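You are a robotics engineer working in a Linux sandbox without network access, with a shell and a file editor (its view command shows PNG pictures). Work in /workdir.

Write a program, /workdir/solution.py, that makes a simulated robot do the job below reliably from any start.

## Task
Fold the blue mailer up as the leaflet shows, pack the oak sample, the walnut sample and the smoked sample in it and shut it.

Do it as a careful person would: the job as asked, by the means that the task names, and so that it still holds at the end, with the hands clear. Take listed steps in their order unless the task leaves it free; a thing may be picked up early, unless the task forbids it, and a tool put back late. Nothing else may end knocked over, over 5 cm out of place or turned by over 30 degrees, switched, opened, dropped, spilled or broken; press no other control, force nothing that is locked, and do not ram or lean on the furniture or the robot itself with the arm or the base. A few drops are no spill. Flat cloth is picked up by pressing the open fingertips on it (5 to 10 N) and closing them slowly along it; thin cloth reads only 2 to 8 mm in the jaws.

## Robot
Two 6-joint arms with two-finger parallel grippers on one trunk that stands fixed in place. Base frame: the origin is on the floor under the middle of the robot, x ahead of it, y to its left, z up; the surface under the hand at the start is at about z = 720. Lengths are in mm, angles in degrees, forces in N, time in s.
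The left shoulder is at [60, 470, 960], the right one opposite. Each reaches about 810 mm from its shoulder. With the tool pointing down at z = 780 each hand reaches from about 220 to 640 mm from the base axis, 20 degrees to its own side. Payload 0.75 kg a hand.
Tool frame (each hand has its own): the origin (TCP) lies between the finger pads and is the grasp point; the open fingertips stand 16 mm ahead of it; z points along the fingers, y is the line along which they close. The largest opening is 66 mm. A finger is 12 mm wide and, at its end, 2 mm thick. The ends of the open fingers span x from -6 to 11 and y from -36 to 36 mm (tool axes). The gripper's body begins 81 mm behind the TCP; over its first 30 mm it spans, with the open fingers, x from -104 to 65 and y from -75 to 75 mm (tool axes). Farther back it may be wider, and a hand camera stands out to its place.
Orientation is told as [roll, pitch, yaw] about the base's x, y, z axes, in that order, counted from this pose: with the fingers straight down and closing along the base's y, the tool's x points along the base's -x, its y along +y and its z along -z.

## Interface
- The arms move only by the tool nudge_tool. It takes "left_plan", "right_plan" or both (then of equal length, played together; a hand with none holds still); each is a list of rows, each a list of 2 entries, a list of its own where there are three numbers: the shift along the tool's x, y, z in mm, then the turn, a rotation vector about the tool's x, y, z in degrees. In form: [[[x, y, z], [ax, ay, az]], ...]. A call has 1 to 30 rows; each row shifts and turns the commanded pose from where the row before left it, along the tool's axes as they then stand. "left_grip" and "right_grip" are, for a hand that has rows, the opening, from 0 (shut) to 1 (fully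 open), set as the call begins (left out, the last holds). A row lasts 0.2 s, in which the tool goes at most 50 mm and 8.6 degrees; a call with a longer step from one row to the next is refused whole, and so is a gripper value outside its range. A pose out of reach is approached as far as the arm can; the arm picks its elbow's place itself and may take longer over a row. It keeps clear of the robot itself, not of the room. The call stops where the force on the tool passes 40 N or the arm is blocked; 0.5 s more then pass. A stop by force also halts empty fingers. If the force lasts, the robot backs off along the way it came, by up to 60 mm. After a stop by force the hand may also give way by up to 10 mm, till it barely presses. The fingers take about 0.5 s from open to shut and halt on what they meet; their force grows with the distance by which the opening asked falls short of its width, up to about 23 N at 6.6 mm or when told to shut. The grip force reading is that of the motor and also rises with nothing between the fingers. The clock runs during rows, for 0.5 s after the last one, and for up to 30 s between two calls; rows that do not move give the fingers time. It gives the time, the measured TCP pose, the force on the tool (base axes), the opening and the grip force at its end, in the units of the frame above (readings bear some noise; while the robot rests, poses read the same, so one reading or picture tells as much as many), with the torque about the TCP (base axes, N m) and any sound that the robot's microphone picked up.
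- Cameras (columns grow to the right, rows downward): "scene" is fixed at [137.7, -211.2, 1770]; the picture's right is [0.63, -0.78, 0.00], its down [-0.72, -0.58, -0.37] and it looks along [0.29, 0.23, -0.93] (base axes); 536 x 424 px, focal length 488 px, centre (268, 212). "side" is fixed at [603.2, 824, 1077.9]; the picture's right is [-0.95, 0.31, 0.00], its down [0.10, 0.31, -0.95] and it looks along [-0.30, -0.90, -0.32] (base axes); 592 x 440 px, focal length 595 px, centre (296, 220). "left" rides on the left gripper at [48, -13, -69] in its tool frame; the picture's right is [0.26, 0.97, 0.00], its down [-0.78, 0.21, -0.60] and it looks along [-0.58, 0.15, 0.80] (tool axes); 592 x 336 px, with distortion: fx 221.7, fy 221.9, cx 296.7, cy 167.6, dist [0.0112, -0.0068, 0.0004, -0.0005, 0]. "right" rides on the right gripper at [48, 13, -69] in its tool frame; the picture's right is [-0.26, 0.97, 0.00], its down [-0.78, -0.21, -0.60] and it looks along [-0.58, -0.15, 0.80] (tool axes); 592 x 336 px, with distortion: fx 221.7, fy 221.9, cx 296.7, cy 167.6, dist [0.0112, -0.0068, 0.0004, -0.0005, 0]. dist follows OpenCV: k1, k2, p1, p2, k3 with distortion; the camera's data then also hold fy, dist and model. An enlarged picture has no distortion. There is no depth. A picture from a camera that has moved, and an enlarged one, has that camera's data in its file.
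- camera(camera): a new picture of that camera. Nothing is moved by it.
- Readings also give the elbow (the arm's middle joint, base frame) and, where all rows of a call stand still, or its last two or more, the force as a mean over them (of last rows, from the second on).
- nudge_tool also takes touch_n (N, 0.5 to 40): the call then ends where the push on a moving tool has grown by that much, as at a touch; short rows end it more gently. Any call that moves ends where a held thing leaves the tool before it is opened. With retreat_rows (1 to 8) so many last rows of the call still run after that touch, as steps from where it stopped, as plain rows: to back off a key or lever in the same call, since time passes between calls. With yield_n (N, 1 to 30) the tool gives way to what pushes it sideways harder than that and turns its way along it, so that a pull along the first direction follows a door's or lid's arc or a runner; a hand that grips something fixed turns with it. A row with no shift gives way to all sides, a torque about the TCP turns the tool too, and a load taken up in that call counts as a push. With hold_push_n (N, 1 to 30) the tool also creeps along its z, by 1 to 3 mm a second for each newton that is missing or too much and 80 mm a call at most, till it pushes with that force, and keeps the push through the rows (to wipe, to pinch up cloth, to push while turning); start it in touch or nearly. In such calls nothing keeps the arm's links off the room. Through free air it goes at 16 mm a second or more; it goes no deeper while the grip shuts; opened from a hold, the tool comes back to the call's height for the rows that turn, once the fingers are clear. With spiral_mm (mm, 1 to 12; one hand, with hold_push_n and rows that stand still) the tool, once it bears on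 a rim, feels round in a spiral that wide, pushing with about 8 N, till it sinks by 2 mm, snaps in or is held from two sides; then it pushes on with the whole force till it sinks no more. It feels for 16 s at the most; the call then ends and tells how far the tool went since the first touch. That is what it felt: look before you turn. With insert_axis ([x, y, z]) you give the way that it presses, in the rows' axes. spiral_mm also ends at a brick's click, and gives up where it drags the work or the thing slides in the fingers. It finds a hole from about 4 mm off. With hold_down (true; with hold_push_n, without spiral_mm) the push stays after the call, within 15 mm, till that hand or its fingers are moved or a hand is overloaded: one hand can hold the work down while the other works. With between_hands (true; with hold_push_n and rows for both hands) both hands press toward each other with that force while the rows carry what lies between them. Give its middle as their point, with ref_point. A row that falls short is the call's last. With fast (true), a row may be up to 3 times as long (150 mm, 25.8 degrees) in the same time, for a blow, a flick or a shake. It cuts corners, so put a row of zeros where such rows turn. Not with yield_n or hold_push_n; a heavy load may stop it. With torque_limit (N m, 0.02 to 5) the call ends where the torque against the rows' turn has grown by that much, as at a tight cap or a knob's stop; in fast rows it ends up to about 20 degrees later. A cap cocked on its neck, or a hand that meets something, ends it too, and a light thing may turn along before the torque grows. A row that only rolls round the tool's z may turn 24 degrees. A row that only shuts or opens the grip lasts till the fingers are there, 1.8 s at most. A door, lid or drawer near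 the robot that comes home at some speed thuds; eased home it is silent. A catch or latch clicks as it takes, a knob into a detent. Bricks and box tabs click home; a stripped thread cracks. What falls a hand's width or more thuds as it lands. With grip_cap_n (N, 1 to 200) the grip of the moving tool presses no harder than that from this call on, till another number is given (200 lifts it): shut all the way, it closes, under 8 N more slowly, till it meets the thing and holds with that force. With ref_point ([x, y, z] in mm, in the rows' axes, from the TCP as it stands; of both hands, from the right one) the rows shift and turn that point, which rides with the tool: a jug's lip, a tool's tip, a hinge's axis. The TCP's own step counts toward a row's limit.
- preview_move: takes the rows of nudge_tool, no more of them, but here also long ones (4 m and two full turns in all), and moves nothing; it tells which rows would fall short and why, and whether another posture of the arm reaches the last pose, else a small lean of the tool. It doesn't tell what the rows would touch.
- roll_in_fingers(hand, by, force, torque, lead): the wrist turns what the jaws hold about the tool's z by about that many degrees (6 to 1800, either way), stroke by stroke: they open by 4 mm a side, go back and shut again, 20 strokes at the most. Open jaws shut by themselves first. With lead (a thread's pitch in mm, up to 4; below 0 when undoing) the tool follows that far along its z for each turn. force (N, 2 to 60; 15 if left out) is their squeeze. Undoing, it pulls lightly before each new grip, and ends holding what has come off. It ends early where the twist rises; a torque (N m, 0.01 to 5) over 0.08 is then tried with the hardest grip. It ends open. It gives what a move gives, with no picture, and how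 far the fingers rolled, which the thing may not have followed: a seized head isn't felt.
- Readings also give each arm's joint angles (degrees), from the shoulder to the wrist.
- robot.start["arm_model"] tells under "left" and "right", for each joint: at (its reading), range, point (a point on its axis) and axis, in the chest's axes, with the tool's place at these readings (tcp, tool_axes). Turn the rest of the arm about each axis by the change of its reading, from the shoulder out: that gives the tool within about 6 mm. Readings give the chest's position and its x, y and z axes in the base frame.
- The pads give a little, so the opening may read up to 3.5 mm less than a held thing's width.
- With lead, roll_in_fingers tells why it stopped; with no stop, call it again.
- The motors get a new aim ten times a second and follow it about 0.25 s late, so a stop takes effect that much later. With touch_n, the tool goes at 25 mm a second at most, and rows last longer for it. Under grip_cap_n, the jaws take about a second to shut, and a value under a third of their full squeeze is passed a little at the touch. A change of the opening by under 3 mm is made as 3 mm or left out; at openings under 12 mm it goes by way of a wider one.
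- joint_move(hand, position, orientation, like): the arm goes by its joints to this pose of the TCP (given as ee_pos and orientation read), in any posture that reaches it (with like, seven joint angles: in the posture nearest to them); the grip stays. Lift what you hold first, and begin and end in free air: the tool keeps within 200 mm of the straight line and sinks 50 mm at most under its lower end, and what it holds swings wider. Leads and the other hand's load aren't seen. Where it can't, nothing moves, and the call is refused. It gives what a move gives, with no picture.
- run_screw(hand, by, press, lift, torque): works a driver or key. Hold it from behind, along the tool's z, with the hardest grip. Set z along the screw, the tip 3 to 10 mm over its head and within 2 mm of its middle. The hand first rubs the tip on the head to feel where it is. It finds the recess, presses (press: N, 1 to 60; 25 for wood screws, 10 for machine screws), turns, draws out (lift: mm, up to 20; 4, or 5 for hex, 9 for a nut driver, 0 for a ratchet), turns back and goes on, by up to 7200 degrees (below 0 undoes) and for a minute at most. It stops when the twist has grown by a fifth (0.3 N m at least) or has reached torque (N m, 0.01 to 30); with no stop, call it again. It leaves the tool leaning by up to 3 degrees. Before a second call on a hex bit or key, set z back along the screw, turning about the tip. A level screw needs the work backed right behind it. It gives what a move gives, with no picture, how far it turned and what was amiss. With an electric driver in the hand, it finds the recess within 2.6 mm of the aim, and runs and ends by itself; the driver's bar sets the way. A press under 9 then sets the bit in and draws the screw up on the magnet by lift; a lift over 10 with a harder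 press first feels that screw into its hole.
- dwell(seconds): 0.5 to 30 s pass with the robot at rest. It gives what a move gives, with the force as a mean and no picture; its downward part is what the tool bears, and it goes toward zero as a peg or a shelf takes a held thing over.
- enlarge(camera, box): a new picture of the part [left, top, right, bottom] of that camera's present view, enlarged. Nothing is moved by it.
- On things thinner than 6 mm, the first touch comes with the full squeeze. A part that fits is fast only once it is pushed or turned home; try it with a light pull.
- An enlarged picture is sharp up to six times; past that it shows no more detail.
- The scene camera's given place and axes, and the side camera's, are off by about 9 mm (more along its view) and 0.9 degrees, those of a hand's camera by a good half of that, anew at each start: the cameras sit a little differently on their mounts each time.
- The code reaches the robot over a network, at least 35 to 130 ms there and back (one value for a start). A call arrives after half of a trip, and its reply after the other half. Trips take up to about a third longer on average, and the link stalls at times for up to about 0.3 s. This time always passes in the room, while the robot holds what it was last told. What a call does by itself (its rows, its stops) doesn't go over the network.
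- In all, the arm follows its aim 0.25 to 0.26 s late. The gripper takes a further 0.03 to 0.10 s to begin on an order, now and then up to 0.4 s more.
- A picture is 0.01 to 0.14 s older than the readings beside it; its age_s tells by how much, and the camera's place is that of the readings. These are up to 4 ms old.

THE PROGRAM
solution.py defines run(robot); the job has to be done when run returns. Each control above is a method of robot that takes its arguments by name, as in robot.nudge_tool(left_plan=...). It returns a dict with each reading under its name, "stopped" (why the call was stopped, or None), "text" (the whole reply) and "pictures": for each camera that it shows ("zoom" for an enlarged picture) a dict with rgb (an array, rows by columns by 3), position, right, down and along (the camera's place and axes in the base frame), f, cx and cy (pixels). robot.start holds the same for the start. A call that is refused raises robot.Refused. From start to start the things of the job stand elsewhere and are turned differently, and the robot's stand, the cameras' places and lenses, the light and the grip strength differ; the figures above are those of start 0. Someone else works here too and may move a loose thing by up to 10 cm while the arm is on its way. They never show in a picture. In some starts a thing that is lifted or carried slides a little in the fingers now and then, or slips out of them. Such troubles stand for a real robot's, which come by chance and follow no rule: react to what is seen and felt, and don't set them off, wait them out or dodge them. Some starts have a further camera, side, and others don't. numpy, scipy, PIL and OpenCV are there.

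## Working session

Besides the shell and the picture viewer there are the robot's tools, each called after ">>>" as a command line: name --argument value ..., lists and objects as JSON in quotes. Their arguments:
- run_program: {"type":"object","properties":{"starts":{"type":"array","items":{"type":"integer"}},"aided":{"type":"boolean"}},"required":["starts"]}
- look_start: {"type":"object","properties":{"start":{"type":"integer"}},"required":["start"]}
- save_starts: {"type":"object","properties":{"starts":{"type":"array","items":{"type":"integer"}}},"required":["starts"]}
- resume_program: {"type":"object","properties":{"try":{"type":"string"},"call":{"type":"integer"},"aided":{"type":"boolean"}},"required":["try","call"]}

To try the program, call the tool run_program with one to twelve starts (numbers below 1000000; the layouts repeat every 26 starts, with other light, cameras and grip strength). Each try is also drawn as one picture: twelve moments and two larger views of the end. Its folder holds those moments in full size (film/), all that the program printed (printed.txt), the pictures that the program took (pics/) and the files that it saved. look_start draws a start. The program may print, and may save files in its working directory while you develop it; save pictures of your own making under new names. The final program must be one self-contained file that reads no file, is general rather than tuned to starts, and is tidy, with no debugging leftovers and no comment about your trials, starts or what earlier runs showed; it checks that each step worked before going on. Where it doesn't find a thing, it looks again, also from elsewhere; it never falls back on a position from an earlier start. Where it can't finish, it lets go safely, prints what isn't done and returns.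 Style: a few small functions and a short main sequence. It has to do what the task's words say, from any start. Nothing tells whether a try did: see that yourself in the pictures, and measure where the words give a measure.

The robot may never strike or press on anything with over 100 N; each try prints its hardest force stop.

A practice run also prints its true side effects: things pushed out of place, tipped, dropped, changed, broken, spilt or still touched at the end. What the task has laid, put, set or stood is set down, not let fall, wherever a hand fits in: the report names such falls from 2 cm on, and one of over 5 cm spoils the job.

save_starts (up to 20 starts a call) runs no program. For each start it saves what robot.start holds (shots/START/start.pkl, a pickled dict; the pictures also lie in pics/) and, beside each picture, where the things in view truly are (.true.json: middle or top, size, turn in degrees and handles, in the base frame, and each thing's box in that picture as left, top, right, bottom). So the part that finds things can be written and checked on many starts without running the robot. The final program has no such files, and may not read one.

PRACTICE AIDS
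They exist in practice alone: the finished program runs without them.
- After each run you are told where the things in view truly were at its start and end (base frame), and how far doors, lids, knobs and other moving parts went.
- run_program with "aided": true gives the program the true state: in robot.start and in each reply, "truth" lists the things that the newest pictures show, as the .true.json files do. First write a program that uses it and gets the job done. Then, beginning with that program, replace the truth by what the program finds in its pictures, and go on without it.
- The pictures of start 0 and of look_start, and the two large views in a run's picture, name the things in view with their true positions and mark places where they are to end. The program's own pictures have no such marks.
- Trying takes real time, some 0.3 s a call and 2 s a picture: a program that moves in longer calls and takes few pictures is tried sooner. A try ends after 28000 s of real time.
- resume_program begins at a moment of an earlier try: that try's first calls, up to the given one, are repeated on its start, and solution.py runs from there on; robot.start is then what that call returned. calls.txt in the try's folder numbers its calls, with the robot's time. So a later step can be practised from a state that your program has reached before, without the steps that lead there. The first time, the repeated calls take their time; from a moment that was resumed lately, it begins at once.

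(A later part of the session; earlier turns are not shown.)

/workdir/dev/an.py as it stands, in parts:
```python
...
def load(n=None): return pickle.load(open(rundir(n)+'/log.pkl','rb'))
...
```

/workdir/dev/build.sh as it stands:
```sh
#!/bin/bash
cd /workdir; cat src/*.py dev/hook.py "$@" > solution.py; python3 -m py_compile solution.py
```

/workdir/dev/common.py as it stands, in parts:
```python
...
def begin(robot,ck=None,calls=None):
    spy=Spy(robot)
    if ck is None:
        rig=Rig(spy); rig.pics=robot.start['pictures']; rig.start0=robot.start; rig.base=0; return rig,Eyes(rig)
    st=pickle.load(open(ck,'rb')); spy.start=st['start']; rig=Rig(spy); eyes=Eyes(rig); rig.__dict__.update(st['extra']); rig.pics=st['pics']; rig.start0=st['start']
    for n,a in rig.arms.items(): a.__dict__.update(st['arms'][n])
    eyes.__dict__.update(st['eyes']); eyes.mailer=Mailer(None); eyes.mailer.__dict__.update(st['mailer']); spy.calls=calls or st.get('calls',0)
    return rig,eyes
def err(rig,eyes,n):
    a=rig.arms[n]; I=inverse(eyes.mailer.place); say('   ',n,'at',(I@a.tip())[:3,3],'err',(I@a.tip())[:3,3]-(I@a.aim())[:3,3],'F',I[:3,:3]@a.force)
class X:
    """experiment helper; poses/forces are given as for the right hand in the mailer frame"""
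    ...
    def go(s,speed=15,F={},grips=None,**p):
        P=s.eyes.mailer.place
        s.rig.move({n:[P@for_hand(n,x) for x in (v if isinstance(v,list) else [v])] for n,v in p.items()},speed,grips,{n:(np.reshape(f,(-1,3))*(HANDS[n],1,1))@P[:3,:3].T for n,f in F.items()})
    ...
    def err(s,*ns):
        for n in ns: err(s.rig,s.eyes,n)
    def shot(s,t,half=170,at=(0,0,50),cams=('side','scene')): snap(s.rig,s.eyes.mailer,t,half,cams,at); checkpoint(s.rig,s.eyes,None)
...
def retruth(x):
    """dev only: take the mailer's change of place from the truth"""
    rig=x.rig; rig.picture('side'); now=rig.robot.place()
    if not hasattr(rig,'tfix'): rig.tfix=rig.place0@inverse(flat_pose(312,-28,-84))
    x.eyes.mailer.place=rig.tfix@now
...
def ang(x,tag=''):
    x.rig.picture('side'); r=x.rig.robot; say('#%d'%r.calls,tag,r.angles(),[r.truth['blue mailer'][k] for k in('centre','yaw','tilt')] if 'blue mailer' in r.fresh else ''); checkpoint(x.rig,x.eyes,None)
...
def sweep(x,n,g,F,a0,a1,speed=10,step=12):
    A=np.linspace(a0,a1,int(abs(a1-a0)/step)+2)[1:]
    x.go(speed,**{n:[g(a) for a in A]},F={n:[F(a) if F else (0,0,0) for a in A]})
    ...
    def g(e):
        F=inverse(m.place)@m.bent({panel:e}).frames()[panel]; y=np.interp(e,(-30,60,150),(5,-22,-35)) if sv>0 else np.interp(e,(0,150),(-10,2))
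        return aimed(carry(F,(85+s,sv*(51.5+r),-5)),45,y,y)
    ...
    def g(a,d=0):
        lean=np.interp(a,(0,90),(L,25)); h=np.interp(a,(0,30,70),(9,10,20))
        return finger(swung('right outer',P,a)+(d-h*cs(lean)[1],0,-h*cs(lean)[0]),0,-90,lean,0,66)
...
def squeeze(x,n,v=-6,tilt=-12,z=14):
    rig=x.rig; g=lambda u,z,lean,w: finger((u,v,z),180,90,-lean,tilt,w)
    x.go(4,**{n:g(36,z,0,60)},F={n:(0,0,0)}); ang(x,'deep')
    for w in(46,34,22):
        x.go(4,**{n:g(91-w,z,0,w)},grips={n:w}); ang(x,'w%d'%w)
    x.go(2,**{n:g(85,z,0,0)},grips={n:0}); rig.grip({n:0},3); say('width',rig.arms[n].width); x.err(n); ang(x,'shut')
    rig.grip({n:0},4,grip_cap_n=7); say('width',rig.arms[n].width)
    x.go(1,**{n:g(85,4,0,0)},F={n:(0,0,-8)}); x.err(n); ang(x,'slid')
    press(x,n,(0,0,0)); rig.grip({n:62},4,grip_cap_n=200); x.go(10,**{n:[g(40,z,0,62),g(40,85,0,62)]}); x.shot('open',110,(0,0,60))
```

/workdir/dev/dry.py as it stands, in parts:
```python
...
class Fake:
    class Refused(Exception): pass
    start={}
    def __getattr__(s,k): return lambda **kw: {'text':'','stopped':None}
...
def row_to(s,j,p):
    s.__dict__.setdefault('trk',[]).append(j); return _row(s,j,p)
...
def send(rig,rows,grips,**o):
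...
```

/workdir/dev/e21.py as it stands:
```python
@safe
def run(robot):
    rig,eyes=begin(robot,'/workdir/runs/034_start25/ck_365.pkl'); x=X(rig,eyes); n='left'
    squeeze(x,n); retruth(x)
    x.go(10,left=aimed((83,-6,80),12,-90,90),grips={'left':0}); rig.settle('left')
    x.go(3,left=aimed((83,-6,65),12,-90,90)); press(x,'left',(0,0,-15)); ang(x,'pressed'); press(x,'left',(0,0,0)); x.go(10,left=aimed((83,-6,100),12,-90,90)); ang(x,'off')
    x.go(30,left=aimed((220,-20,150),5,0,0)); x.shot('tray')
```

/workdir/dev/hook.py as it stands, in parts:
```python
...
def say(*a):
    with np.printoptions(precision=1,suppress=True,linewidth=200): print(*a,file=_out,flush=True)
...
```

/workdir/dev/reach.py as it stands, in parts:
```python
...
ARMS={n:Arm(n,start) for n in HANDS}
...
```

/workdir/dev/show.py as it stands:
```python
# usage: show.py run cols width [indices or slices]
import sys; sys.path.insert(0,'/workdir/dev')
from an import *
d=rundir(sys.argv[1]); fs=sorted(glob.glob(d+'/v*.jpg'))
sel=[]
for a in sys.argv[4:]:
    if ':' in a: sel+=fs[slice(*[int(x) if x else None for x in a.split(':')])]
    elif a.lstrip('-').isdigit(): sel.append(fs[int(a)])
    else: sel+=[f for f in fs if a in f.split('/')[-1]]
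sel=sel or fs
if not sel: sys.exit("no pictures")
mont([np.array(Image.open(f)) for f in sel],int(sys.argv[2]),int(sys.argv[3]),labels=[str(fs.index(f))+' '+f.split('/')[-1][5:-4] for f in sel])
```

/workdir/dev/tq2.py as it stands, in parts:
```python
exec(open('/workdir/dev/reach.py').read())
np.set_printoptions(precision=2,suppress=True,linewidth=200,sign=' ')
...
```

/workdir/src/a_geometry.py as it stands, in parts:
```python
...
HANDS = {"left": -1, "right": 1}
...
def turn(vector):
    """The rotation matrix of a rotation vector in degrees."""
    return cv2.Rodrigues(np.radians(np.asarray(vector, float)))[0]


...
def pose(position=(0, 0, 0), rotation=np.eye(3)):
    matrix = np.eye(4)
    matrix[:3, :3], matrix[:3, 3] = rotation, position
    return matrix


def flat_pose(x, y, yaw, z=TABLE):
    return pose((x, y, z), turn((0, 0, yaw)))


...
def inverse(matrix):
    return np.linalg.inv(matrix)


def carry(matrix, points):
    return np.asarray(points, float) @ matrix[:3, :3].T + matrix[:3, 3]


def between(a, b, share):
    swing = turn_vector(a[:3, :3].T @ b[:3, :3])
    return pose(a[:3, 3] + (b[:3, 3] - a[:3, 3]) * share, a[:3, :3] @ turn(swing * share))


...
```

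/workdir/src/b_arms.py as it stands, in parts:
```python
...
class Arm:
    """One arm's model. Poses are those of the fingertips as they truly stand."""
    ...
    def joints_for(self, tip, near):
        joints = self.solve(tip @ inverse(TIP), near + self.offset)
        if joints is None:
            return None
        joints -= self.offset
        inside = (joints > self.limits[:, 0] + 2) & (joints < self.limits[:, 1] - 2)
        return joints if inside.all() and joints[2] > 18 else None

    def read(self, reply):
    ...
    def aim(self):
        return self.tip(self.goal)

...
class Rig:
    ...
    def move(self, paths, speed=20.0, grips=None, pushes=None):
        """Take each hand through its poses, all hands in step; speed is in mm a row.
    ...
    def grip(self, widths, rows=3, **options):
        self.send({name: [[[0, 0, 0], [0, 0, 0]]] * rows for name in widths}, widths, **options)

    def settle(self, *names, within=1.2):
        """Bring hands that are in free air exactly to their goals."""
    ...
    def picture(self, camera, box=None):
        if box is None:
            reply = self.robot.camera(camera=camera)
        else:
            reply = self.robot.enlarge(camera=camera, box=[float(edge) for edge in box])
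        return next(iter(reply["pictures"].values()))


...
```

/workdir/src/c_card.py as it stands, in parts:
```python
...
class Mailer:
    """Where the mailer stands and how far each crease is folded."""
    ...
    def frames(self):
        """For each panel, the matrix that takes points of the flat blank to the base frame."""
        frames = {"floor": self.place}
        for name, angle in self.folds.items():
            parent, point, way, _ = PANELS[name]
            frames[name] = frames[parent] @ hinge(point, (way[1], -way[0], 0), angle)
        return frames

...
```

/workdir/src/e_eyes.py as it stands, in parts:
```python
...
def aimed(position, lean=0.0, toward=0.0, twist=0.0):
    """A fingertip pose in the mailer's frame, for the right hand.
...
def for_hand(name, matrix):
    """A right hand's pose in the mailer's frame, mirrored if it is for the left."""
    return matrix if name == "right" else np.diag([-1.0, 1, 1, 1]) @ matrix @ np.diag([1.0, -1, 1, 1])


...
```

>>> resume_program --try "034_start25" --call 365 --aided true

```text
start 25: the program ran to its end; ended at 596 s after 32 calls; force stops 0; side effects: post box left front ear is still touched; post box left side is still touched; post box left roll is still touched; post box left inner is still touched; picture: runs/035_start25/film.png
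truly, at the start (base frame, mm): blue mailer middle [312.0, -28.0, 721.0], turned -84.0 degrees; oak sample middle [549.0, 376.0, 728.0], turned 162.0 degrees; blue mailer inside top [316.0, -27.0, 723.0], turned -84.0 degrees; walnut sample middle [514.0, 273.0, 728.0], turned 127.0 degrees; smoked sample middle [447.0, -216.0, 728.0], turned -90.0 degrees; blue mailer right outer wall middle [324.0, -146.0, 721.0], turned to -0.0 degrees (shut 90.0, open 0.0); blue mailer back wall middle [393.0, -19.0, 721.0], turned to -0.0 degrees (shut 90.0, open 0.0); blue mailer right back ear middle [403.0, -126.0, 721.0], turned to 0.0 degrees (shut 90.0, open 0.0); blue mailer right wall top middle [327.0, -180.0, 721.0], turned to -0.0 degrees (shut 90.0, open 0.0); blue mailer front wall middle [230.0, -36.0, 721.0], turned to 0.0 degrees (shut 90.0, open 0.0); blue mailer right front ear middle [242.0, -143.0, 721.0], turned to -0.0 degrees (shut 90.0, open 0.0); blue mailer right inner wall middle [330.0, -212.0, 721.0], turned to -0.0 degrees (shut 90.0, open 0.0); blue mailer lid middle [473.0, -11.0, 721.0], turned to -0.0 degrees (shut 90.0, open 0.0); blue mailer right lid wing middle [483.0, -110.0, 721.0], turned to 0.0 degrees (shut 90.0, open 0.0); blue mailer left inner wall middle [293.0, 157.0, 721.0], turned to -0.0 degrees (shut 90.0, open 0.0); blue mailer left back ear middle [381.0, 87.0, 721.0], turned to 0.0 degrees (shut 90.0, open 0.0)
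truly, at the end (base frame, mm): blue mailer middle [442.0, 190.0, 780.0], turned 0.0 degrees; oak sample middle [549.0, 376.0, 728.0], turned 162.0 degrees; blue mailer inside top [442.0, 194.0, 780.0], turned 0.0 degrees; walnut sample middle [510.0, 292.0, 728.0], turned 125.0 degrees; smoked sample middle [471.0, -215.0, 728.0], turned -91.0 degrees; blue mailer left inner wall middle [364.0, 207.0, 891.0], turned to 88.4 degrees (shut 90.0, open 0.0); blue mailer left wall top middle [336.0, 200.0, 881.0], turned to 15.8 degrees (shut 90.0, open 0.0); blue mailer left outer wall middle [351.0, 194.0, 852.0], turned to 31.5 degrees (shut 90.0, open 0.0); blue mailer left front ear middle [386.0, 171.0, 856.0], turned to 84.4 degrees (shut 90.0, open 0.0); blue mailer left back ear middle [378.0, 227.0, 840.0], turned to 88.7 degrees (shut 90.0, open 0.0); blue mailer left lid wing middle [401.0, 276.0, 907.0], turned to 0.3 degrees (shut 90.0, open 0.0); blue mailer front wall middle [465.0, 151.0, 819.0], turned to 90.2 degrees (shut 90.0, open 0.0); blue mailer back wall middle [448.0, 249.0, 791.0], turned to 88.8 degrees (shut 90.0, open 0.0); blue mailer lid middle [486.0, 277.0, 856.0], turned to -0.6 degrees (shut 90.0, open 0.0); blue mailer tuck flap middle [523.0, 304.0, 918.0], turned to -0.2 degrees (shut 90.0, open 0.0); blue mailer right inner wall middle [528.0, 201.0, 765.0], turned to 97.3 degrees (shut 90.0, open 0.0)
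truly, parts that move: blue mailer right outer wall turns from 90 (shut) to 0 (open) degrees: -0 at the start, -0 to 89.6 on the way, 89.6 at the end; blue mailer back wall turns from 90 (shut) to 0 (open) degrees: -0 at the start, -0 to 88.8 on the way, 88.8 at the end; blue mailer right back ear turns from 90 (shut) to 0 (open) degrees: 0 at the start, 0 to 0 on the way, 0 at the end; blue mailer right wall top turns from 90 (shut) to 0 (open) degrees: -0 at the start, -0 to 82.1 on the way, 82 at the end; blue mailer front wall turns from 90 (shut) to 0 (open) degrees: 0 at the start, 0 to 90.4 on the way, 90.2 at the end; blue mailer right front ear turns from 90 (shut) to 0 (open) degrees: -0 at the start, -0 to -0 on the way, -0 at the end; blue mailer right inner wall turns from 90 (shut) to 0 (open) degrees: -0 at the start, -0 to 97.3 on the way, 97.3 at the end; blue mailer lid turns from 90 (shut) to 0 (open) degrees: -0 at the start, -1.2 to 0.3 on the way, -0.6 at the end
```

```bash
cd /workdir; R=$(ls runs | tail -1); echo $R; cat runs/$R/log.txt; python3 dev/show.py ${R:0:3} 2 600
```

```text
035_start25
#367 deep bw=88.7 fw=90.3 lbe=89.3 lfe=89.9 liw=27.6 llw=1.2 low=87.9 lwt=95.6 riw=97.2 row=89.6 [[400.0, -4.0, 721.0], -90.0, 0]
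#369 w46 bw=88.7 fw=90.3 lbe=89.2 lfe=89.3 liw=64.2 llw=1.2 low=87.4 lwt=80.0 riw=97.2 rlw=15.8 [[404.0, -11.0, 734.0], -87.0, 4]
   #370 stopped in row 2 (left hand): the held thing left the tool; the commanded pose is now the measured one
#372 w34 bw=88.7 fw=90.2 lbe=89.4 lfe=89.4 liw=122.5 llw=0.7 low=89.1 lwt=32.5 lid=-1.1 rlw=15.8 rwt=82.0 [[403.0, -9.0, 734.0], -87.0, 9]
#374 w22 bw=88.6 fw=90.2 lbe=89.7 lfe=89.7 liw=135.4 llw=0.7 low=90.2 lwt=20.2 lid=-1.2 riw=97.3 rlw=15.8 [[402.0, -3.0, 735.0], -87.0, 10]
width 29.0
    left at [-85.8  -3.   12.5] err [-0.8 -2.9 -2.7] F [9.1 4.  0.8]
#377 shut bw=88.6 fw=90.2 lbe=89.9 lfe=89.9 liw=136.5 llw=0.7 low=90.4 lwt=19.2 lid=-1.2 riw=97.3 rlw=15.8 [[400.0, 2.0, 735.0], -87.0, 10]
width 29.2
    left at [-87.2  -0.7   9.2] err [-2.2 -0.6  3.9] F [-9.2 -5.8 22. ]
#380 slid bw=88.6 fw=90.2 lbe=90.0 lfe=90.0 liw=136.9 llw=0.7 low=90.4 lwt=19.4 lid=-1.2 riw=97.3 rlw=15.8 [[404.0, 3.0, 728.0], -86.0, 8]
#385 open bw=88.7 fw=90.2 lbe=88.6 lfe=89.4 liw=79.4 llw=0.3 low=48.5 lwt=35.8 lid=-0.6 rlw=15.8 rwt=82.0 box [[407.0, -21.0, 741.0], -84.0, 13]
#391 pressed bw=88.8 fw=90.2 lbe=97.7 lfe=97.2 liw=96.7 llw=0.3 low=44.2 lwt=26.1 lid=-0.6 rlw=15.8 rwt=82.0 [[408.0, -29.0, 724.0], -79.0, 2]
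#394 off bw=88.8 fw=90.2 lbe=88.7 lfe=88.4 liw=88.0 llw=0.3 low=36.4 lwt=24.2 lid=-0.6 rlw=15.8 rwt=82.0 [[412.0, -27.0, 749.0], -80.0, 18]
#397 tray bw=88.8 fw=90.2 lbe=88.7 lfe=84.4 liw=88.4 llw=0.3 low=31.5 lwt=15.8 lid=-0.6 riw=97.3 box [[442.0, 190.0, 780.0], 0.0, 35]
```

```bash
cd /workdir; python3 - <<'EOF'
s=open('dev/common.py').read()
s=s.replace('''    x.go(4,**{n:g(36,z,0,60)},F={n:(0,0,0)}); ang(x,'deep')
    for w in(46,34,22):
        x.go(4,**{n:g(91-w,z,0,w)},grips={n:w}); ang(x,'w%d'%w)
''','''    for w,h in((48,36),(38,27),(28,19),(20,z)):
        x.go(4,**{n:g(90-w,h,0,w)},F={n:(0,0,0)},grips={n:w}); ang(x,'w%d'%w)
''')
open('dev/common.py','w').write(s)
s=open('dev/e21.py').read().replace("squeeze(x,n); retruth(x)","squeeze(x,n); retruth(x)\n    if 'click' not in rig.heard[-4000:]: return").replace("n='left'","n='left'; rig.heard=''").replace("[-4000:]","")
open('dev/e21.py','w').write(s)
EOF
dev/build.sh dev/common.py dev/e21.py
```

```text
(no output)
```

>>> resume_program --try "034_start25" --call 365 --aided true

```text
start 25: the program ran to its end; ended at 597 s after 33 calls; force stops 0; side effects: none; picture: runs/036_start25/film.png
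truly, at the start (base frame, mm): blue mailer middle [312.0, -28.0, 721.0], turned -84.0 degrees; oak sample middle [549.0, 376.0, 728.0], turned 162.0 degrees; blue mailer inside top [316.0, -27.0, 723.0], turned -84.0 degrees; walnut sample middle [514.0, 273.0, 728.0], turned 127.0 degrees; smoked sample middle [447.0, -216.0, 728.0], turned -90.0 degrees; blue mailer right outer wall middle [324.0, -146.0, 721.0], turned to -0.0 degrees (shut 90.0, open 0.0); blue mailer back wall middle [393.0, -19.0, 721.0], turned to -0.0 degrees (shut 90.0, open 0.0); blue mailer right back ear middle [403.0, -126.0, 721.0], turned to 0.0 degrees (shut 90.0, open 0.0); blue mailer right wall top middle [327.0, -180.0, 721.0], turned to -0.0 degrees (shut 90.0, open 0.0); blue mailer front wall middle [230.0, -36.0, 721.0], turned to 0.0 degrees (shut 90.0, open 0.0); blue mailer right front ear middle [242.0, -143.0, 721.0], turned to -0.0 degrees (shut 90.0, open 0.0); blue mailer right inner wall middle [330.0, -212.0, 721.0], turned to -0.0 degrees (shut 90.0, open 0.0); blue mailer lid middle [473.0, -11.0, 721.0], turned to -0.0 degrees (shut 90.0, open 0.0); blue mailer right lid wing middle [483.0, -110.0, 721.0], turned to 0.0 degrees (shut 90.0, open 0.0); blue mailer left inner wall middle [293.0, 157.0, 721.0], turned to -0.0 degrees (shut 90.0, open 0.0); blue mailer left back ear middle [381.0, 87.0, 721.0], turned to 0.0 degrees (shut 90.0, open 0.0)
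truly, at the end (base frame, mm): blue mailer middle [409.0, -16.0, 722.0], turned -86.0 degrees; oak sample middle [549.0, 376.0, 728.0], turned 162.0 degrees; blue mailer inside top [413.0, -16.0, 723.0], turned -86.0 degrees; walnut sample middle [514.0, 273.0, 728.0], turned 127.0 degrees; smoked sample middle [471.0, -215.0, 728.0], turned -91.0 degrees; blue mailer left lid wing middle [454.0, 87.0, 833.0], turned to 1.2 degrees (shut 90.0, open 0.0); blue mailer right lid wing middle [462.0, -111.0, 833.0], turned to 15.8 degrees (shut 90.0, open 0.0); blue mailer right wall top middle [414.0, -101.0, 783.0], turned to 82.1 degrees (shut 90.0, open 0.0); blue mailer left wall top middle [403.0, 69.0, 782.0], turned to 95.0 degrees (shut 90.0, open 0.0); blue mailer right outer wall middle [415.0, -104.0, 752.0], turned to 89.6 degrees (shut 90.0, open 0.0); blue mailer right inner wall middle [414.0, -97.0, 754.0], turned to 97.2 degrees (shut 90.0, open 0.0); blue mailer left outer wall middle [403.0, 72.0, 752.0], turned to 89.6 degrees (shut 90.0, open 0.0); blue mailer left inner wall middle [403.0, 65.0, 752.0], turned to 84.4 degrees (shut 90.0, open 0.0); blue mailer tuck flap middle [462.0, -12.0, 909.0], turned to -0.2 degrees (shut 90.0, open 0.0); blue mailer lid middle [461.0, -12.0, 832.0], turned to 0.0 degrees (shut 90.0, open 0.0); blue mailer front wall middle [357.0, -19.0, 752.0], turned to 90.2 degrees (shut 90.0, open 0.0)
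truly, parts that move: blue mailer right outer wall turns from 90 (shut) to 0 (open) degrees: -0 at the start, -0 to 89.6 on the way, 89.6 at the end; blue mailer back wall turns from 90 (shut) to 0 (open) degrees: -0 at the start, -0 to 89.4 on the way, 89.4 at the end; blue mailer right back ear turns from 90 (shut) to 0 (open) degrees: 0 at the start, 0 to 0 on the way, 0 at the end; blue mailer right wall top turns from 90 (shut) to 0 (open) degrees: -0 at the start, -0 to 82.1 on the way, 82.1 at the end; blue mailer front wall turns from 90 (shut) to 0 (open) degrees: 0 at the start, 0 to 90.3 on the way, 90.2 at the end; blue mailer right front ear turns from 90 (shut) to 0 (open) degrees: -0 at the start, -0 to 89.5 on the way, 89.5 at the end; blue mailer right inner wall turns from 90 (shut) to 0 (open) degrees: -0 at the start, -0 to 97.2 on the way, 97.2 at the end; blue mailer lid turns from 90 (shut) to 0 (open) degrees: -0 at the start, -0 to 0.2 on the way, 0 at the end
```

```bash
cd /workdir; R=$(ls runs | tail -1); echo $R; cat runs/$R/log.txt; python3 dev/show.py ${R:0:3} 2 600
```

```text
036_start25
#367 w48 bw=88.7 fw=90.3 liw=26.6 llw=1.2 low=90.3 lwt=98.8 riw=97.2 rlw=15.8 row=89.6 rwt=82.1 [[401.0, -7.0, 721.0], -89.0, 0]
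#369 w38 bw=88.7 fw=90.3 liw=44.3 llw=1.2 low=90.2 lwt=99.0 riw=97.2 rlw=15.8 row=89.6 rwt=82.1 [[404.0, -14.0, 721.0], -89.0, 0]
#371 w28 bw=88.7 fw=90.3 liw=60.6 llw=1.2 low=89.0 lwt=97.4 riw=97.2 rlw=15.8 row=89.6 rwt=82.1 [[404.0, -10.0, 721.0], -89.0, 0]
#373 w20 bw=88.7 fw=90.3 liw=72.5 llw=1.2 low=89.0 lwt=91.1 riw=97.2 rlw=15.8 row=89.6 rwt=82.1 [[404.0, -12.0, 721.0], -89.0, 0]
width 8.2
    left at [-80.    1.8  18.8] err [5.  2.  3.6] F [9.9 4.4 0.5]
#376 shut bw=88.8 fw=90.3 liw=109.5 llw=1.2 low=90.0 lwt=70.6 riw=97.2 rlw=15.8 row=89.6 rwt=82.1 [[406.0, -14.0, 722.0], -88.0, 1]
width 8.2
   #378 heard: click
    left at [-82.5   0.3   4.3] err [ 2.5  0.5 -0.9] F [-1.1 -1.2 12.6]
#379 slid bw=89.1 fw=90.3 liw=96.6 llw=1.2 low=89.6 lwt=83.8 riw=97.2 rlw=15.8 row=89.6 rwt=82.1 [[406.0, -11.0, 721.0], -87.0, 0]
#384 open bw=89.4 fw=90.2 liw=95.9 llw=1.2 low=89.6 lwt=83.4 rfe=89.5 rlw=15.8 rwt=82.1 box [[409.0, -16.0, 721.0], -87.0, 0]
#392 pressed bw=89.4 fw=90.2 liw=84.3 llw=1.2 low=89.7 lwt=95.1 riw=97.2 rlw=15.8 rwt=82.1 [[409.0, -16.0, 721.0], -87.0, 0]
#395 off bw=89.4 fw=90.2 liw=84.4 llw=1.2 low=89.6 lwt=95.0 rfe=89.5 rlw=15.8 rwt=82.1 [[409.0, -16.0, 722.0], -86.0, 0]
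#398 tray fw=90.2 liw=84.4 llw=1.2 low=89.6 lwt=95.0 riw=97.2 rlw=15.8 row=89.6 rwt=82.1 box [[409.0, -16.0, 722.0], -86.0, 0]
```

```bash
cd /workdir
cat > dev/lay.py <<'EOF'
import sys,json,glob,pickle; sys.path.insert(0,'/workdir/dev')
import numpy as np
src=''.join(open(f).read() for f in sorted(glob.glob('/workdir/src/*.py'))); exec(src)
def truth(k):
    T={}
    for f in glob.glob('/workdir/shots/%d/**/*.true.json'%k,recursive=True):
        d=json.load(open(f)); d=d if isinstance(d,list) else d.get('things',d)
        for t in d: T[t['name']]=t
    return T
if __name__=='__main__':
  for k in range(26):
    st=pickle.load(open('/workdir/shots/%d/start.pkl'%k,'rb')); T=truth(k); m=T['blue mailer']; out='%2d M(%3d,%4d,%4d) ch%s'%(k,*m['centre'][:2],m['yaw'],np.round(st['chest position']).astype(int))
    for s in('oak','walnut','smoked'):
        t=T.get(s+' sample')
        if not t: out+=' %s ?'%s; continue
        n='left' if t['centre'][1]>0 else 'right'; a=Arm(n,st); r=[]
        for yaw in(t['yaw']-90,t['yaw']+90):
            ok=''
            for tilt in(18,30):
                P=flat_pose(*t['centre'][:2],yaw)@for_hand(n,aimed((0,0,5),tilt,-90,90)); best=None
                for q6 in(-120,0,120):
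                    j=a.joints.copy(); j[5]=q6; j=a.joints_for(P,j)
                    if j is not None and j[4]>5: best=j
                ok+='-' if best is None else '%d'%min(9,(best[2]-18)//8)
            r.append(ok)
        out+=' %s(%3d,%4d,%4d) %s'%(s[0],*t['centre'][:2],t['yaw'],'/'.join(r))
    print(out)
EOF
python3 dev/lay.py
```

```text
 0 M(249,  24, -79) ch[  0   0 960] o(539, 302, 167) 3-/99 w(531, 206,  27) 78/3- s(434,-335,-165) 97/99
 1 M(321, -21,-107) ch[  0   0 960] o(637, 219,  31) -3/-- w(521, 218,  79) 54/77 s(570,-425,  93) 76/66
 2 M(345, 123,-123) ch[  0   0 960] o(430, 424,-101) 99/99 w(552, 236, -84) 77/2- s(510,-160, 179) --/89
 3 M(357, 131,-128) ch[  0   0 960] o(558, 467, 158) 4-/99 w(538, 367, 111) 64/99 s(438,-160,  -4) 99/53
 4 M(311,  -6,-100) ch[  0   0 960] o(375, 255, 140) 98/99 w(494, 227,  91) 64/99 s(617,-228,  -7) 56/--
 5 M(320, -88,-113) ch[  0   0 960] o(417, 249,-126) 99/99 w(523,  43,  32) --/-- s(481,-346,-169) 75/99
 6 M(304, 100,-110) ch[  0   0 960] o(397, 398, 156) 99/99 w(555, 302, 113) 3-/89 s(386,-193, -63) 98/99
 7 M(350,-101, -97) ch[  0   0 960] o(438, 324,-170) 97/99 w(485, 185,  -5) 99/3- s(451,-335, 119) 99/99
 8 M(281,  -6,-110) ch[  0   0 960] o(526, 168, -92) 67/-- w(441, 312,-146) 98/99 s(446,-270, -91) 87/99
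 9 M(311, -34, -52) ch[  0   0 960] o(463, 248,  57) 99/88 w(466, 408,  25) 99/87 s(553,-261, 124) 54/66
10 M(310, 130, -94) ch[  0   0 960] o(543, 409,  69) 88/76 w(563, 271, 120) --/89 s(517,-205,  41) 99/--
11 M(345, -39, -56) ch[  0   0 960] o(357, 248,-143) 99/99 w(561, 247,  57) 55/43 s(527,-267, -99) 53/89
12 M(330, -74, -62) ch[  0   0 960] o(539, 237,  -3) 89/-- w(650, 131, -19) -3/-- s(533,-277,  20) --/3-
13 M(327,  71,-111) ch[  0   0 960] o(397, 394, 160) 99/-9 w(563, 301,   3) 99/-- s(548,-168,  78) 67/--
14 M(328, -14, -79) ch[  0   0 960] o(470, 301,-158) 76/99 w(547, 218,  -1) 89/-- s(510,-177,  35) -9/--
15 M(344, -68,-109) ch[  0   0 960] o(360, 198, 173) 97/99 w(504, 271,  17) 99/53 s(407,-321,-108) 99/99
16 M(381,-169,-104) ch[  0   0 960] o(572, 202, 151) --/-- w(529,  33, -92) -3/-- s(447,-419,  94) 99/99
17 M(378,  -5,-119) ch[  0   0 960] o(351, 258,  43) 99/99 w(572, 186,-174) --/67 s(508,-259, 180) 4-/99
18 M(254,  89, -70) ch[  0   0 960] o(411, 356,-113) 99/99 w(551, 177, -48) 78/-- s(455,-254, -71) 98/99
19 M(353,-101, -71) ch[  0   0 960] o(386, 350, -41) 99/99 w(463, 143, 143) --/-9 s(610,-227, -12) 56/--
20 M(312, -78, -59) ch[  0   0 960] o(429, 236,   4) 99/76 w(538, 156, -46) 79/-- s(535,-270, -98) 53/88
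21 M(361,  28,-122) ch[  0   0 960] o(361, 284,-100) 99/99 w(520, 269,-131) 65/88 s(474,-260, 156) 75/99
22 M(293,  79, -87) ch[  0   0 960] o(427, 315,-149) 98/99 w(591, 309, -54) 78/-- s(515,-269, 107) 77/76
23 M(271, -57, -98) ch[  0   0 960] o(397, 197,  79) 87/99 w(520, 133,  56) 3-/33 s(345,-311, 122) 99/99
24 M(324,  86, -93) ch[  0   0 960] o(454, 368,-174) 87/99 w(522, 270,  99) 53/89 s(393,-269, -93) 99/99
25 M(312, -28, -84) ch[  0   0 960] o(549, 376, 162) 4-/99 w(514, 273, 127) 4-/99 s(447,-216, -90) 76/99
```

```bash
cd /workdir; cat >> dev/common.py <<'EOF'
def track_to(rig,n,path,q6=None):
    a=rig.arms[n]; j=a.goal; last=a.aim()
    for T in path:
        for s in np.linspace(0,1,12)[1:]:
            j=a.joints_for(between(last,T,s),j)
            if j is None or j[4]<8: return None
        last=T
    return j
def jgo(rig,goals,step=5,grips=None):
    """joint-space move"""
    N=int(np.ceil(max(np.abs((j-rig.arms[n].goal)/(0.8,0.8,1,1.4,1.4,1.6)).max() for n,j in goals.items())/step*1.6))+1
    rig.send({n:[rig.arms[n].row_to(q,np.zeros(3)) for q in np.linspace(rig.arms[n].goal,j,N+1)[1:]] for n,j in goals.items()},grips or {})
def best_joints(a,T,q6s=(-130,-45,45,130)):
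    out=[]
    for q6 in q6s:
        j=np.array([np.degrees(np.arctan2(T[1,3]-a.points[0][1],T[0,3]-a.points[0][0]))*-HANDS[a.name]*-1,25,80,0,70,q6]); j[0]=a.rest[0]
        j=a.joints_for(T,j)
        if j is not None and j[4]>8 and abs(j[5])<168: out.append(j)
    return out[0] if out else None
def pack(x,name,level,truth=None):
    rig=x.rig; t=truth or rig.robot.truth[name+' sample']; n='left' if t['centre'][1]>0 else 'right'; a=rig.arms[n]
    G=for_hand(n,aimed((0,-2,5),18,-90,90)); opts=[]
    for yaw in(t['yaw']-90,t['yaw']+90):
        P=getattr(rig,'tfix',np.eye(4))@flat_pose(*t['centre'][:2],yaw)@G; j=best_joints(a,P)
        if j is not None: opts.append((j[2],P))
    P=max(opts,key=lambda o:o[0])[1]; up=lambda T,z: pose((0,0,z))@T
    jgo(rig,{n:best_joints(a,up(P,110))},grips={n:62}); rig.move({n:up(P,25)},20); rig.settle(n); rig.move({n:P},6); rig.grip({n:0},5); say(name,'width',a.width)
    rig.move({n:up(P,100)},15)
    Q=x.eyes.mailer.place@pose((0,2.5,3+16*level))@G
    jgo(rig,{n:best_joints(a,up(Q,95-16*level))}); rig.move({n:up(Q,5)},10); rig.settle(n); rig.move({n:up(Q,-1)},2); x.err(n)
    rig.grip({n:48},4); rig.move({n:up(Q,100-16*level)},15); rig.picture('scene'); s=rig.robot.truth[name+' sample']; say(name,carry(inverse(rig.robot.place()),s['centre']),s['yaw'],rig.robot.truth['blue mailer']['yaw'])
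    x.go(30,**{n:aimed((230,-30,150),15,-60,60)})
def tuckpose(tau,d=36,u=54,lam=0,lean=80):
    """side pinch on the tuck; closing axis = tuck normal"""
    F=Mailer(np.eye(4),{'back':90,'lid':lam,'tuck':tau}).frames()['tuck']
    R=np.column_stack([(0,1,0),(0,0,-1),(-1,0,0)])
    return F@pose((u,212+d,1.5),R)
EOF
cat > dev/e22.py <<'EOF'
@safe
def run(robot):
    rig,eyes=begin(robot,'/workdir/runs/036_start25/ck_398.pkl'); x=X(rig,eyes); retruth(x); eyes.mailer.folds.update(front=90,back=90)
    T={'oak':dict(centre=(549,376),yaw=162),'walnut':dict(centre=(514,273),yaw=127),'smoked':dict(centre=(471,-215),yaw=-91)}
    for k,s in enumerate(T): pack(x,s,k,T[s]); retruth(x)
    x.shot('packed',120)
EOF
dev/build.sh dev/common.py dev/e22.py; sed -i 's/^    start={}/    start={}; truth={}/' dev/dry.py
cat > dev/t1.py <<'EOF'
exec(open('/workdir/dev/reach.py').read())
s=open('/workdir/dev/common.py').read(); exec(s[s.index('def tuckpose'):])
for X0 in(360,400):
  place=flat_pose(X0,0,-90)
  for flip in(0,180):
    a=ARMS['right']
    for q4 in (-90,90):
      for q6 in (-120,0,120):
        j=np.array([25,10,100,q4,70,q6.__float__()]); out=[]
        for tau in(0,30,60,90,120):
            j=a.joints_for(place@tuckpose(tau)@pose(rotation=turn((0,0,flip))),j)
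            if j is None: break
            out.append(j.round().astype(int).tolist())
        if out: print(X0,flip,q4,q6,out[0],out[-1],len(out))
EOF
python3 dev/t1.py
```

```text
360 0 -90 120 [30, 38, 107, 115, 73, 32] [32, 44, 111, 119, 77, -98] 5
360 0 90 0 [30, 38, 107, 115, 73, 32] [32, 44, 111, 119, 77, -98] 5
360 0 90 120 [30, 38, 107, 115, 73, 32] [32, 44, 111, 119, 77, -98] 5
360 180 -90 0 [30, 37, 107, 115, 73, -148] [30, 37, 107, 115, 73, -148] 1
360 180 90 -120 [30, 37, 107, 115, 73, -148] [30, 37, 107, 115, 73, -148] 1
360 180 90 0 [30, 37, 107, 115, 73, -148] [30, 37, 107, 115, 73, -148] 1
400 0 -90 120 [27, 42, 98, 111, 73, 37] [29, 47, 102, 115, 76, -92] 5
400 0 90 0 [27, 42, 98, 111, 73, 37] [29, 47, 102, 115, 76, -92] 5
400 0 90 120 [27, 42, 98, 111, 73, 37] [29, 47, 102, 115, 76, -92] 5
400 180 -90 0 [27, 41, 98, 111, 73, -142] [27, 41, 98, 111, 73, -142] 1
400 180 90 -120 [27, 41, 98, 111, 73, -142] [27, 41, 98, 111, 73, -142] 1
400 180 90 0 [27, 41, 98, 111, 73, -142] [27, 41, 98, 111, 73, -142] 1
```

```bash
cd /workdir; cat >> dev/common.py <<'EOF'
def bend_tuck(x,n='right',top=120):
    rig=x.rig; a=rig.arms[n]; P=x.eyes.mailer.place
    j=a.joints_for(P@for_hand(n,pose((110,0,30))@tuckpose(0)),np.array([28,38,105,115,73,35.]))
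    x.go(30,**{n:aimed((260,0,190),15,0,0)}); jgo(rig,{n:j},grips={n:44})
    x.go(15,**{n:[pose((70,0,8))@tuckpose(0),tuckpose(0)]}); rig.settle(n); rig.grip({n:0},5); say('width',a.width); x.shot('tuck0',150,(0,20,120))
    sweep(x,n,tuckpose,None,0,top,10); rig.robot.dwell(seconds=5); x.shot('tuck120',150,(0,20,120))
    sweep(x,n,tuckpose,None,top,72,10); rig.grip({n:20},4); x.go(15,**{n:[pose((40,0,0))@tuckpose(72),pose((130,0,30))@tuckpose(72)]}); x.shot('tuckrel',150,(0,20,120))
    jgo(rig,{n:best_joints(a,P@for_hand(n,aimed((260,0,170),25,0,0)))})
EOF
cat >> dev/e22.py <<'EOF'
    bend_tuck(x)
EOF
sed -i "s/; rig.picture('scene'); s=rig.robot.truth\[name+' sample'\]; say(name,carry(inverse(rig.robot.place()),s\['centre'\]),s\['yaw'\],rig.robot.truth\['blue mailer'\]\['yaw'\])/; ang(x,'placed'); say(rig.robot.truth.get(name+' sample'))/" dev/common.py
dev/build.sh dev/common.py dev/e22.py; python3 dev/dry.py
```

```text
L931[for k,s in enumerate(T): pack(x,s,k,T[s]); re] finger -10 left f+/lid; card -17 left cam/tuck
L931[for k,s in enumerate(T): pack(x,s,k,T[s]); re] finger 3 left f-/front
L931[for k,s in enumerate(T): pack(x,s,k,T[s]); re] finger 1 left f+/front
L931[for k,s in enumerate(T): pack(x,s,k,T[s]); re] finger 1 left f+/front
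L931[for k,s in enumerate(T): pack(x,s,k,T[s]); re] finger -13 left f+/lid; card -15 left cam/tuck
L931[for k,s in enumerate(T): pack(x,s,k,T[s]); re] finger -3 right f-/lid; card -12 right rail/tuck
dry done
```

```bash
cd /workdir; python3 - <<'EOF'
s=open('dev/common.py').read()
s=s.replace("jgo(rig,{n:best_joints(a,up(Q,95-16*level))}); rig.move({n:up(Q,5)},10)","jgo(rig,{n:best_joints(a,x.eyes.mailer.place@pose((230*HANDS[n],-10,100))@G)}); rig.move({n:up(Q,90-16*level)},25); rig.move({n:up(Q,5)},10)")
s=s.replace("x.go(30,**{n:aimed((230,-30,150),15,-60,60)})","x.go(30,**{n:aimed((250,-10,120),18,-90,90)})")
open('dev/common.py','w').write(s)
EOF
dev/build.sh dev/common.py dev/e22.py; python3 dev/dry.py
```

```text
L931[for k,s in enumerate(T): pack(x,s,k,T[s]); re] finger 3 left f-/front
L931[for k,s in enumerate(T): pack(x,s,k,T[s]); re] finger 1 left f+/front
L931[for k,s in enumerate(T): pack(x,s,k,T[s]); re] finger 1 left f+/front
dry done
```

>>> resume_program --try "036_start25" --call 398 --aided true

```text
start 25: the program ran to its end; ended at 780 s after 100 calls; force stops 0; side effects: none; picture: runs/037_start25/film.png
truly, at the start (base frame, mm): blue mailer middle [312.0, -28.0, 721.0], turned -84.0 degrees; oak sample middle [549.0, 376.0, 728.0], turned 162.0 degrees; blue mailer inside top [316.0, -27.0, 723.0], turned -84.0 degrees; walnut sample middle [514.0, 273.0, 728.0], turned 127.0 degrees; smoked sample middle [447.0, -216.0, 728.0], turned -90.0 degrees; blue mailer right outer wall middle [324.0, -146.0, 721.0], turned to -0.0 degrees (shut 90.0, open 0.0); blue mailer back wall middle [393.0, -19.0, 721.0], turned to -0.0 degrees (shut 90.0, open 0.0); blue mailer right back ear middle [403.0, -126.0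, 721.0], turned to 0.0 degrees (shut 90.0, open 0.0); blue mailer right wall top middle [327.0, -180.0, 721.0], turned to -0.0 degrees (shut 90.0, open 0.0); blue mailer front wall middle [230.0, -36.0, 721.0], turned to 0.0 degrees (shut 90.0, open 0.0); blue mailer right front ear middle [242.0, -143.0, 721.0], turned to -0.0 degrees (shut 90.0, open 0.0); blue mailer right inner wall middle [330.0, -212.0, 721.0], turned to -0.0 degrees (shut 90.0, open 0.0); blue mailer lid middle [473.0, -11.0, 721.0], turned to -0.0 degrees (shut 90.0, open 0.0); blue mailer right lid wing middle [483.0, -110.0, 721.0], turned to 0.0 degrees (shut 90.0, open 0.0); blue mailer left inner wall middle [293.0, 157.0, 721.0], turned to -0.0 degrees (shut 90.0, open 0.0); blue mailer left back ear middle [381.0, 87.0, 721.0], turned to 0.0 degrees (shut 90.0, open 0.0)
truly, at the end (base frame, mm): blue mailer middle [431.0, -14.0, 721.0], turned -87.0 degrees; blue mailer inside top [435.0, -14.0, 723.0], turned -87.0 degrees; walnut sample middle [427.0, -15.0, 747.0], turned -177.0 degrees; smoked sample middle [428.0, -14.0, 763.0], turned -177.0 degrees; blue mailer left lid wing middle [472.0, 87.0, 832.0], turned to 1.1 degrees (shut 90.0, open 0.0); blue mailer left wall top middle [426.0, 71.0, 782.0], turned to 94.8 degrees (shut 90.0, open 0.0); blue mailer right lid wing middle [481.0, -111.0, 832.0], turned to 7.1 degrees (shut 90.0, open 0.0); blue mailer left outer wall middle [426.0, 74.0, 752.0], turned to 89.6 degrees (shut 90.0, open 0.0); blue mailer left inner wall middle [426.0, 67.0, 752.0], turned to 84.5 degrees (shut 90.0, open 0.0); blue mailer right wall top middle [435.0, -100.0, 783.0], turned to 82.1 degrees (shut 90.0, open 0.0); blue mailer right outer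 wall middle [435.0, -103.0, 752.0], turned to 89.6 degrees (shut 90.0, open 0.0); blue mailer right front ear middle [407.0, -101.0, 750.0], turned to 89.5 degrees (shut 90.0, open 0.0); blue mailer right inner wall middle [435.0, -96.0, 754.0], turned to 97.2 degrees (shut 90.0, open 0.0); blue mailer tuck flap middle [452.0, -13.0, 894.0], turned to 60.3 degrees (shut 90.0, open 0.0); blue mailer lid middle [478.0, -12.0, 832.0], turned to 1.5 degrees (shut 90.0, open 0.0); blue mailer front wall middle [379.0, -17.0, 752.0], turned to 90.2 degrees (shut 90.0, open 0.0)
truly, parts that move: blue mailer right outer wall turns from 90 (shut) to 0 (open) degrees: -0 at the start, -0 to 89.6 on the way, 89.6 at the end; blue mailer back wall turns from 90 (shut) to 0 (open) degrees: -0 at the start, -0 to 91.3 on the way, 91.2 at the end; blue mailer right back ear turns from 90 (shut) to 0 (open) degrees: 0 at the start, 0 to 0 on the way, 0 at the end; blue mailer right wall top turns from 90 (shut) to 0 (open) degrees: -0 at the start, -0 to 82.1 on the way, 82.1 at the end; blue mailer front wall turns from 90 (shut) to 0 (open) degrees: 0 at the start, 0 to 90.3 on the way, 90.2 at the end; blue mailer right front ear turns from 90 (shut) to 0 (open) degrees: -0 at the start, -0 to 89.5 on the way, 89.5 at the end; blue mailer right inner wall turns from 90 (shut) to 0 (open) degrees: -0 at the start, -0 to 97.2 on the way, 97.2 at the end; blue mailer lid turns from 90 (shut) to 0 (open) degrees: -0 at the start, -0 to 11.9 on the way, 1.5 at the end
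```

```bash
cd /workdir; R=$(ls runs | tail -1); echo $R; cat runs/$R/log.txt; python3 dev/show.py ${R:0:3} 3 520
```

```text
037_start25
oak width 39.0
    left at [0.4 1.4 9. ] err [0.4 0.9 2. ] F [-13.3  -5.3   3.6]
#423 placed bw=89.4 fw=90.2 liw=84.5 llw=1.2 lwt=94.9 riw=97.2 rlw=15.8 row=89.6 rwt=82.1 [[409.0, -16.0, 721.0], -86.0, 0]
{'name': 'oak sample', 'centre': [409.0, -13.0, 731.0], 'size': [84.0, 40.0, 16.0], 'yaw': -177.0, 'tilt': 0, 'foot_top_z': [723.0, 739.0]}
walnut width 38.8
    left at [ 4.5  3.7 30.9] err [4.5 3.2 7.9] F [-12.4  -4.7   3. ]
#449 placed bw=89.4 fw=90.2 liw=84.5 llw=1.2 low=89.6 lwt=94.8 riw=97.2 rlw=15.8 rwt=82.1 [[409.0, -16.0, 721.0], -86.0, 0]
{'name': 'walnut sample', 'centre': [407.0, -16.0, 747.0], 'size': [84.0, 40.0, 16.0], 'yaw': -176.0, 'tilt': 0, 'foot_top_z': [739.0, 755.0]}
smoked width 38.8
    right at [-0.6  0.9 40.3] err [-0.6  0.4  1.3] F [-1.7  0.9  4.4]
#472 placed bw=89.4 fw=90.2 liw=84.5 llw=1.2 lwt=94.8 riw=97.2 rlw=15.8 row=89.6 rwt=82.1 [[409.0, -16.0, 721.0], -86.0, 0]
{'name': 'smoked sample', 'centre': [410.0, -16.0, 763.0], 'size': [84.0, 40.0, 16.0], 'yaw': -176.0, 'tilt': 0, 'foot_top_z': [755.0, 771.0]}
#476 packed liw=84.5 llw=1.2 low=89.6 lwt=94.8 rfe=89.5 riw=97.2 rlw=15.8 row=89.6 rwt=82.1 box [[409.0, -16.0, 721.0], -86.0, 0]
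width 1.8
#487 tuck0 bw=89.5 llw=1.2 low=89.6 lwt=94.8 rfe=89.5 riw=97.2 rlw=15.8 row=89.6 rwt=82.1 tf=-0.4 box [[409.0, -16.0, 722.0], -86.0, 0]
#492 tuck120 bw=91.3 fw=90.2 llw=1.2 lwt=94.8 lid=11.7 rfe=89.5 riw=97.2 rlw=-0.5 row=89.6 rwt=82.1 tf=104.3 box [[436.0, -13.0, 723.0], -87.0, 1]
#497 tuckrel liw=84.5 llw=1.1 low=89.6 lwt=94.8 lid=1.5 rfe=89.5 riw=97.2 rlw=7.1 row=89.6 rwt=82.1 tf=60.3 box [[431.0, -14.0, 721.0], -87.0, 0]
```

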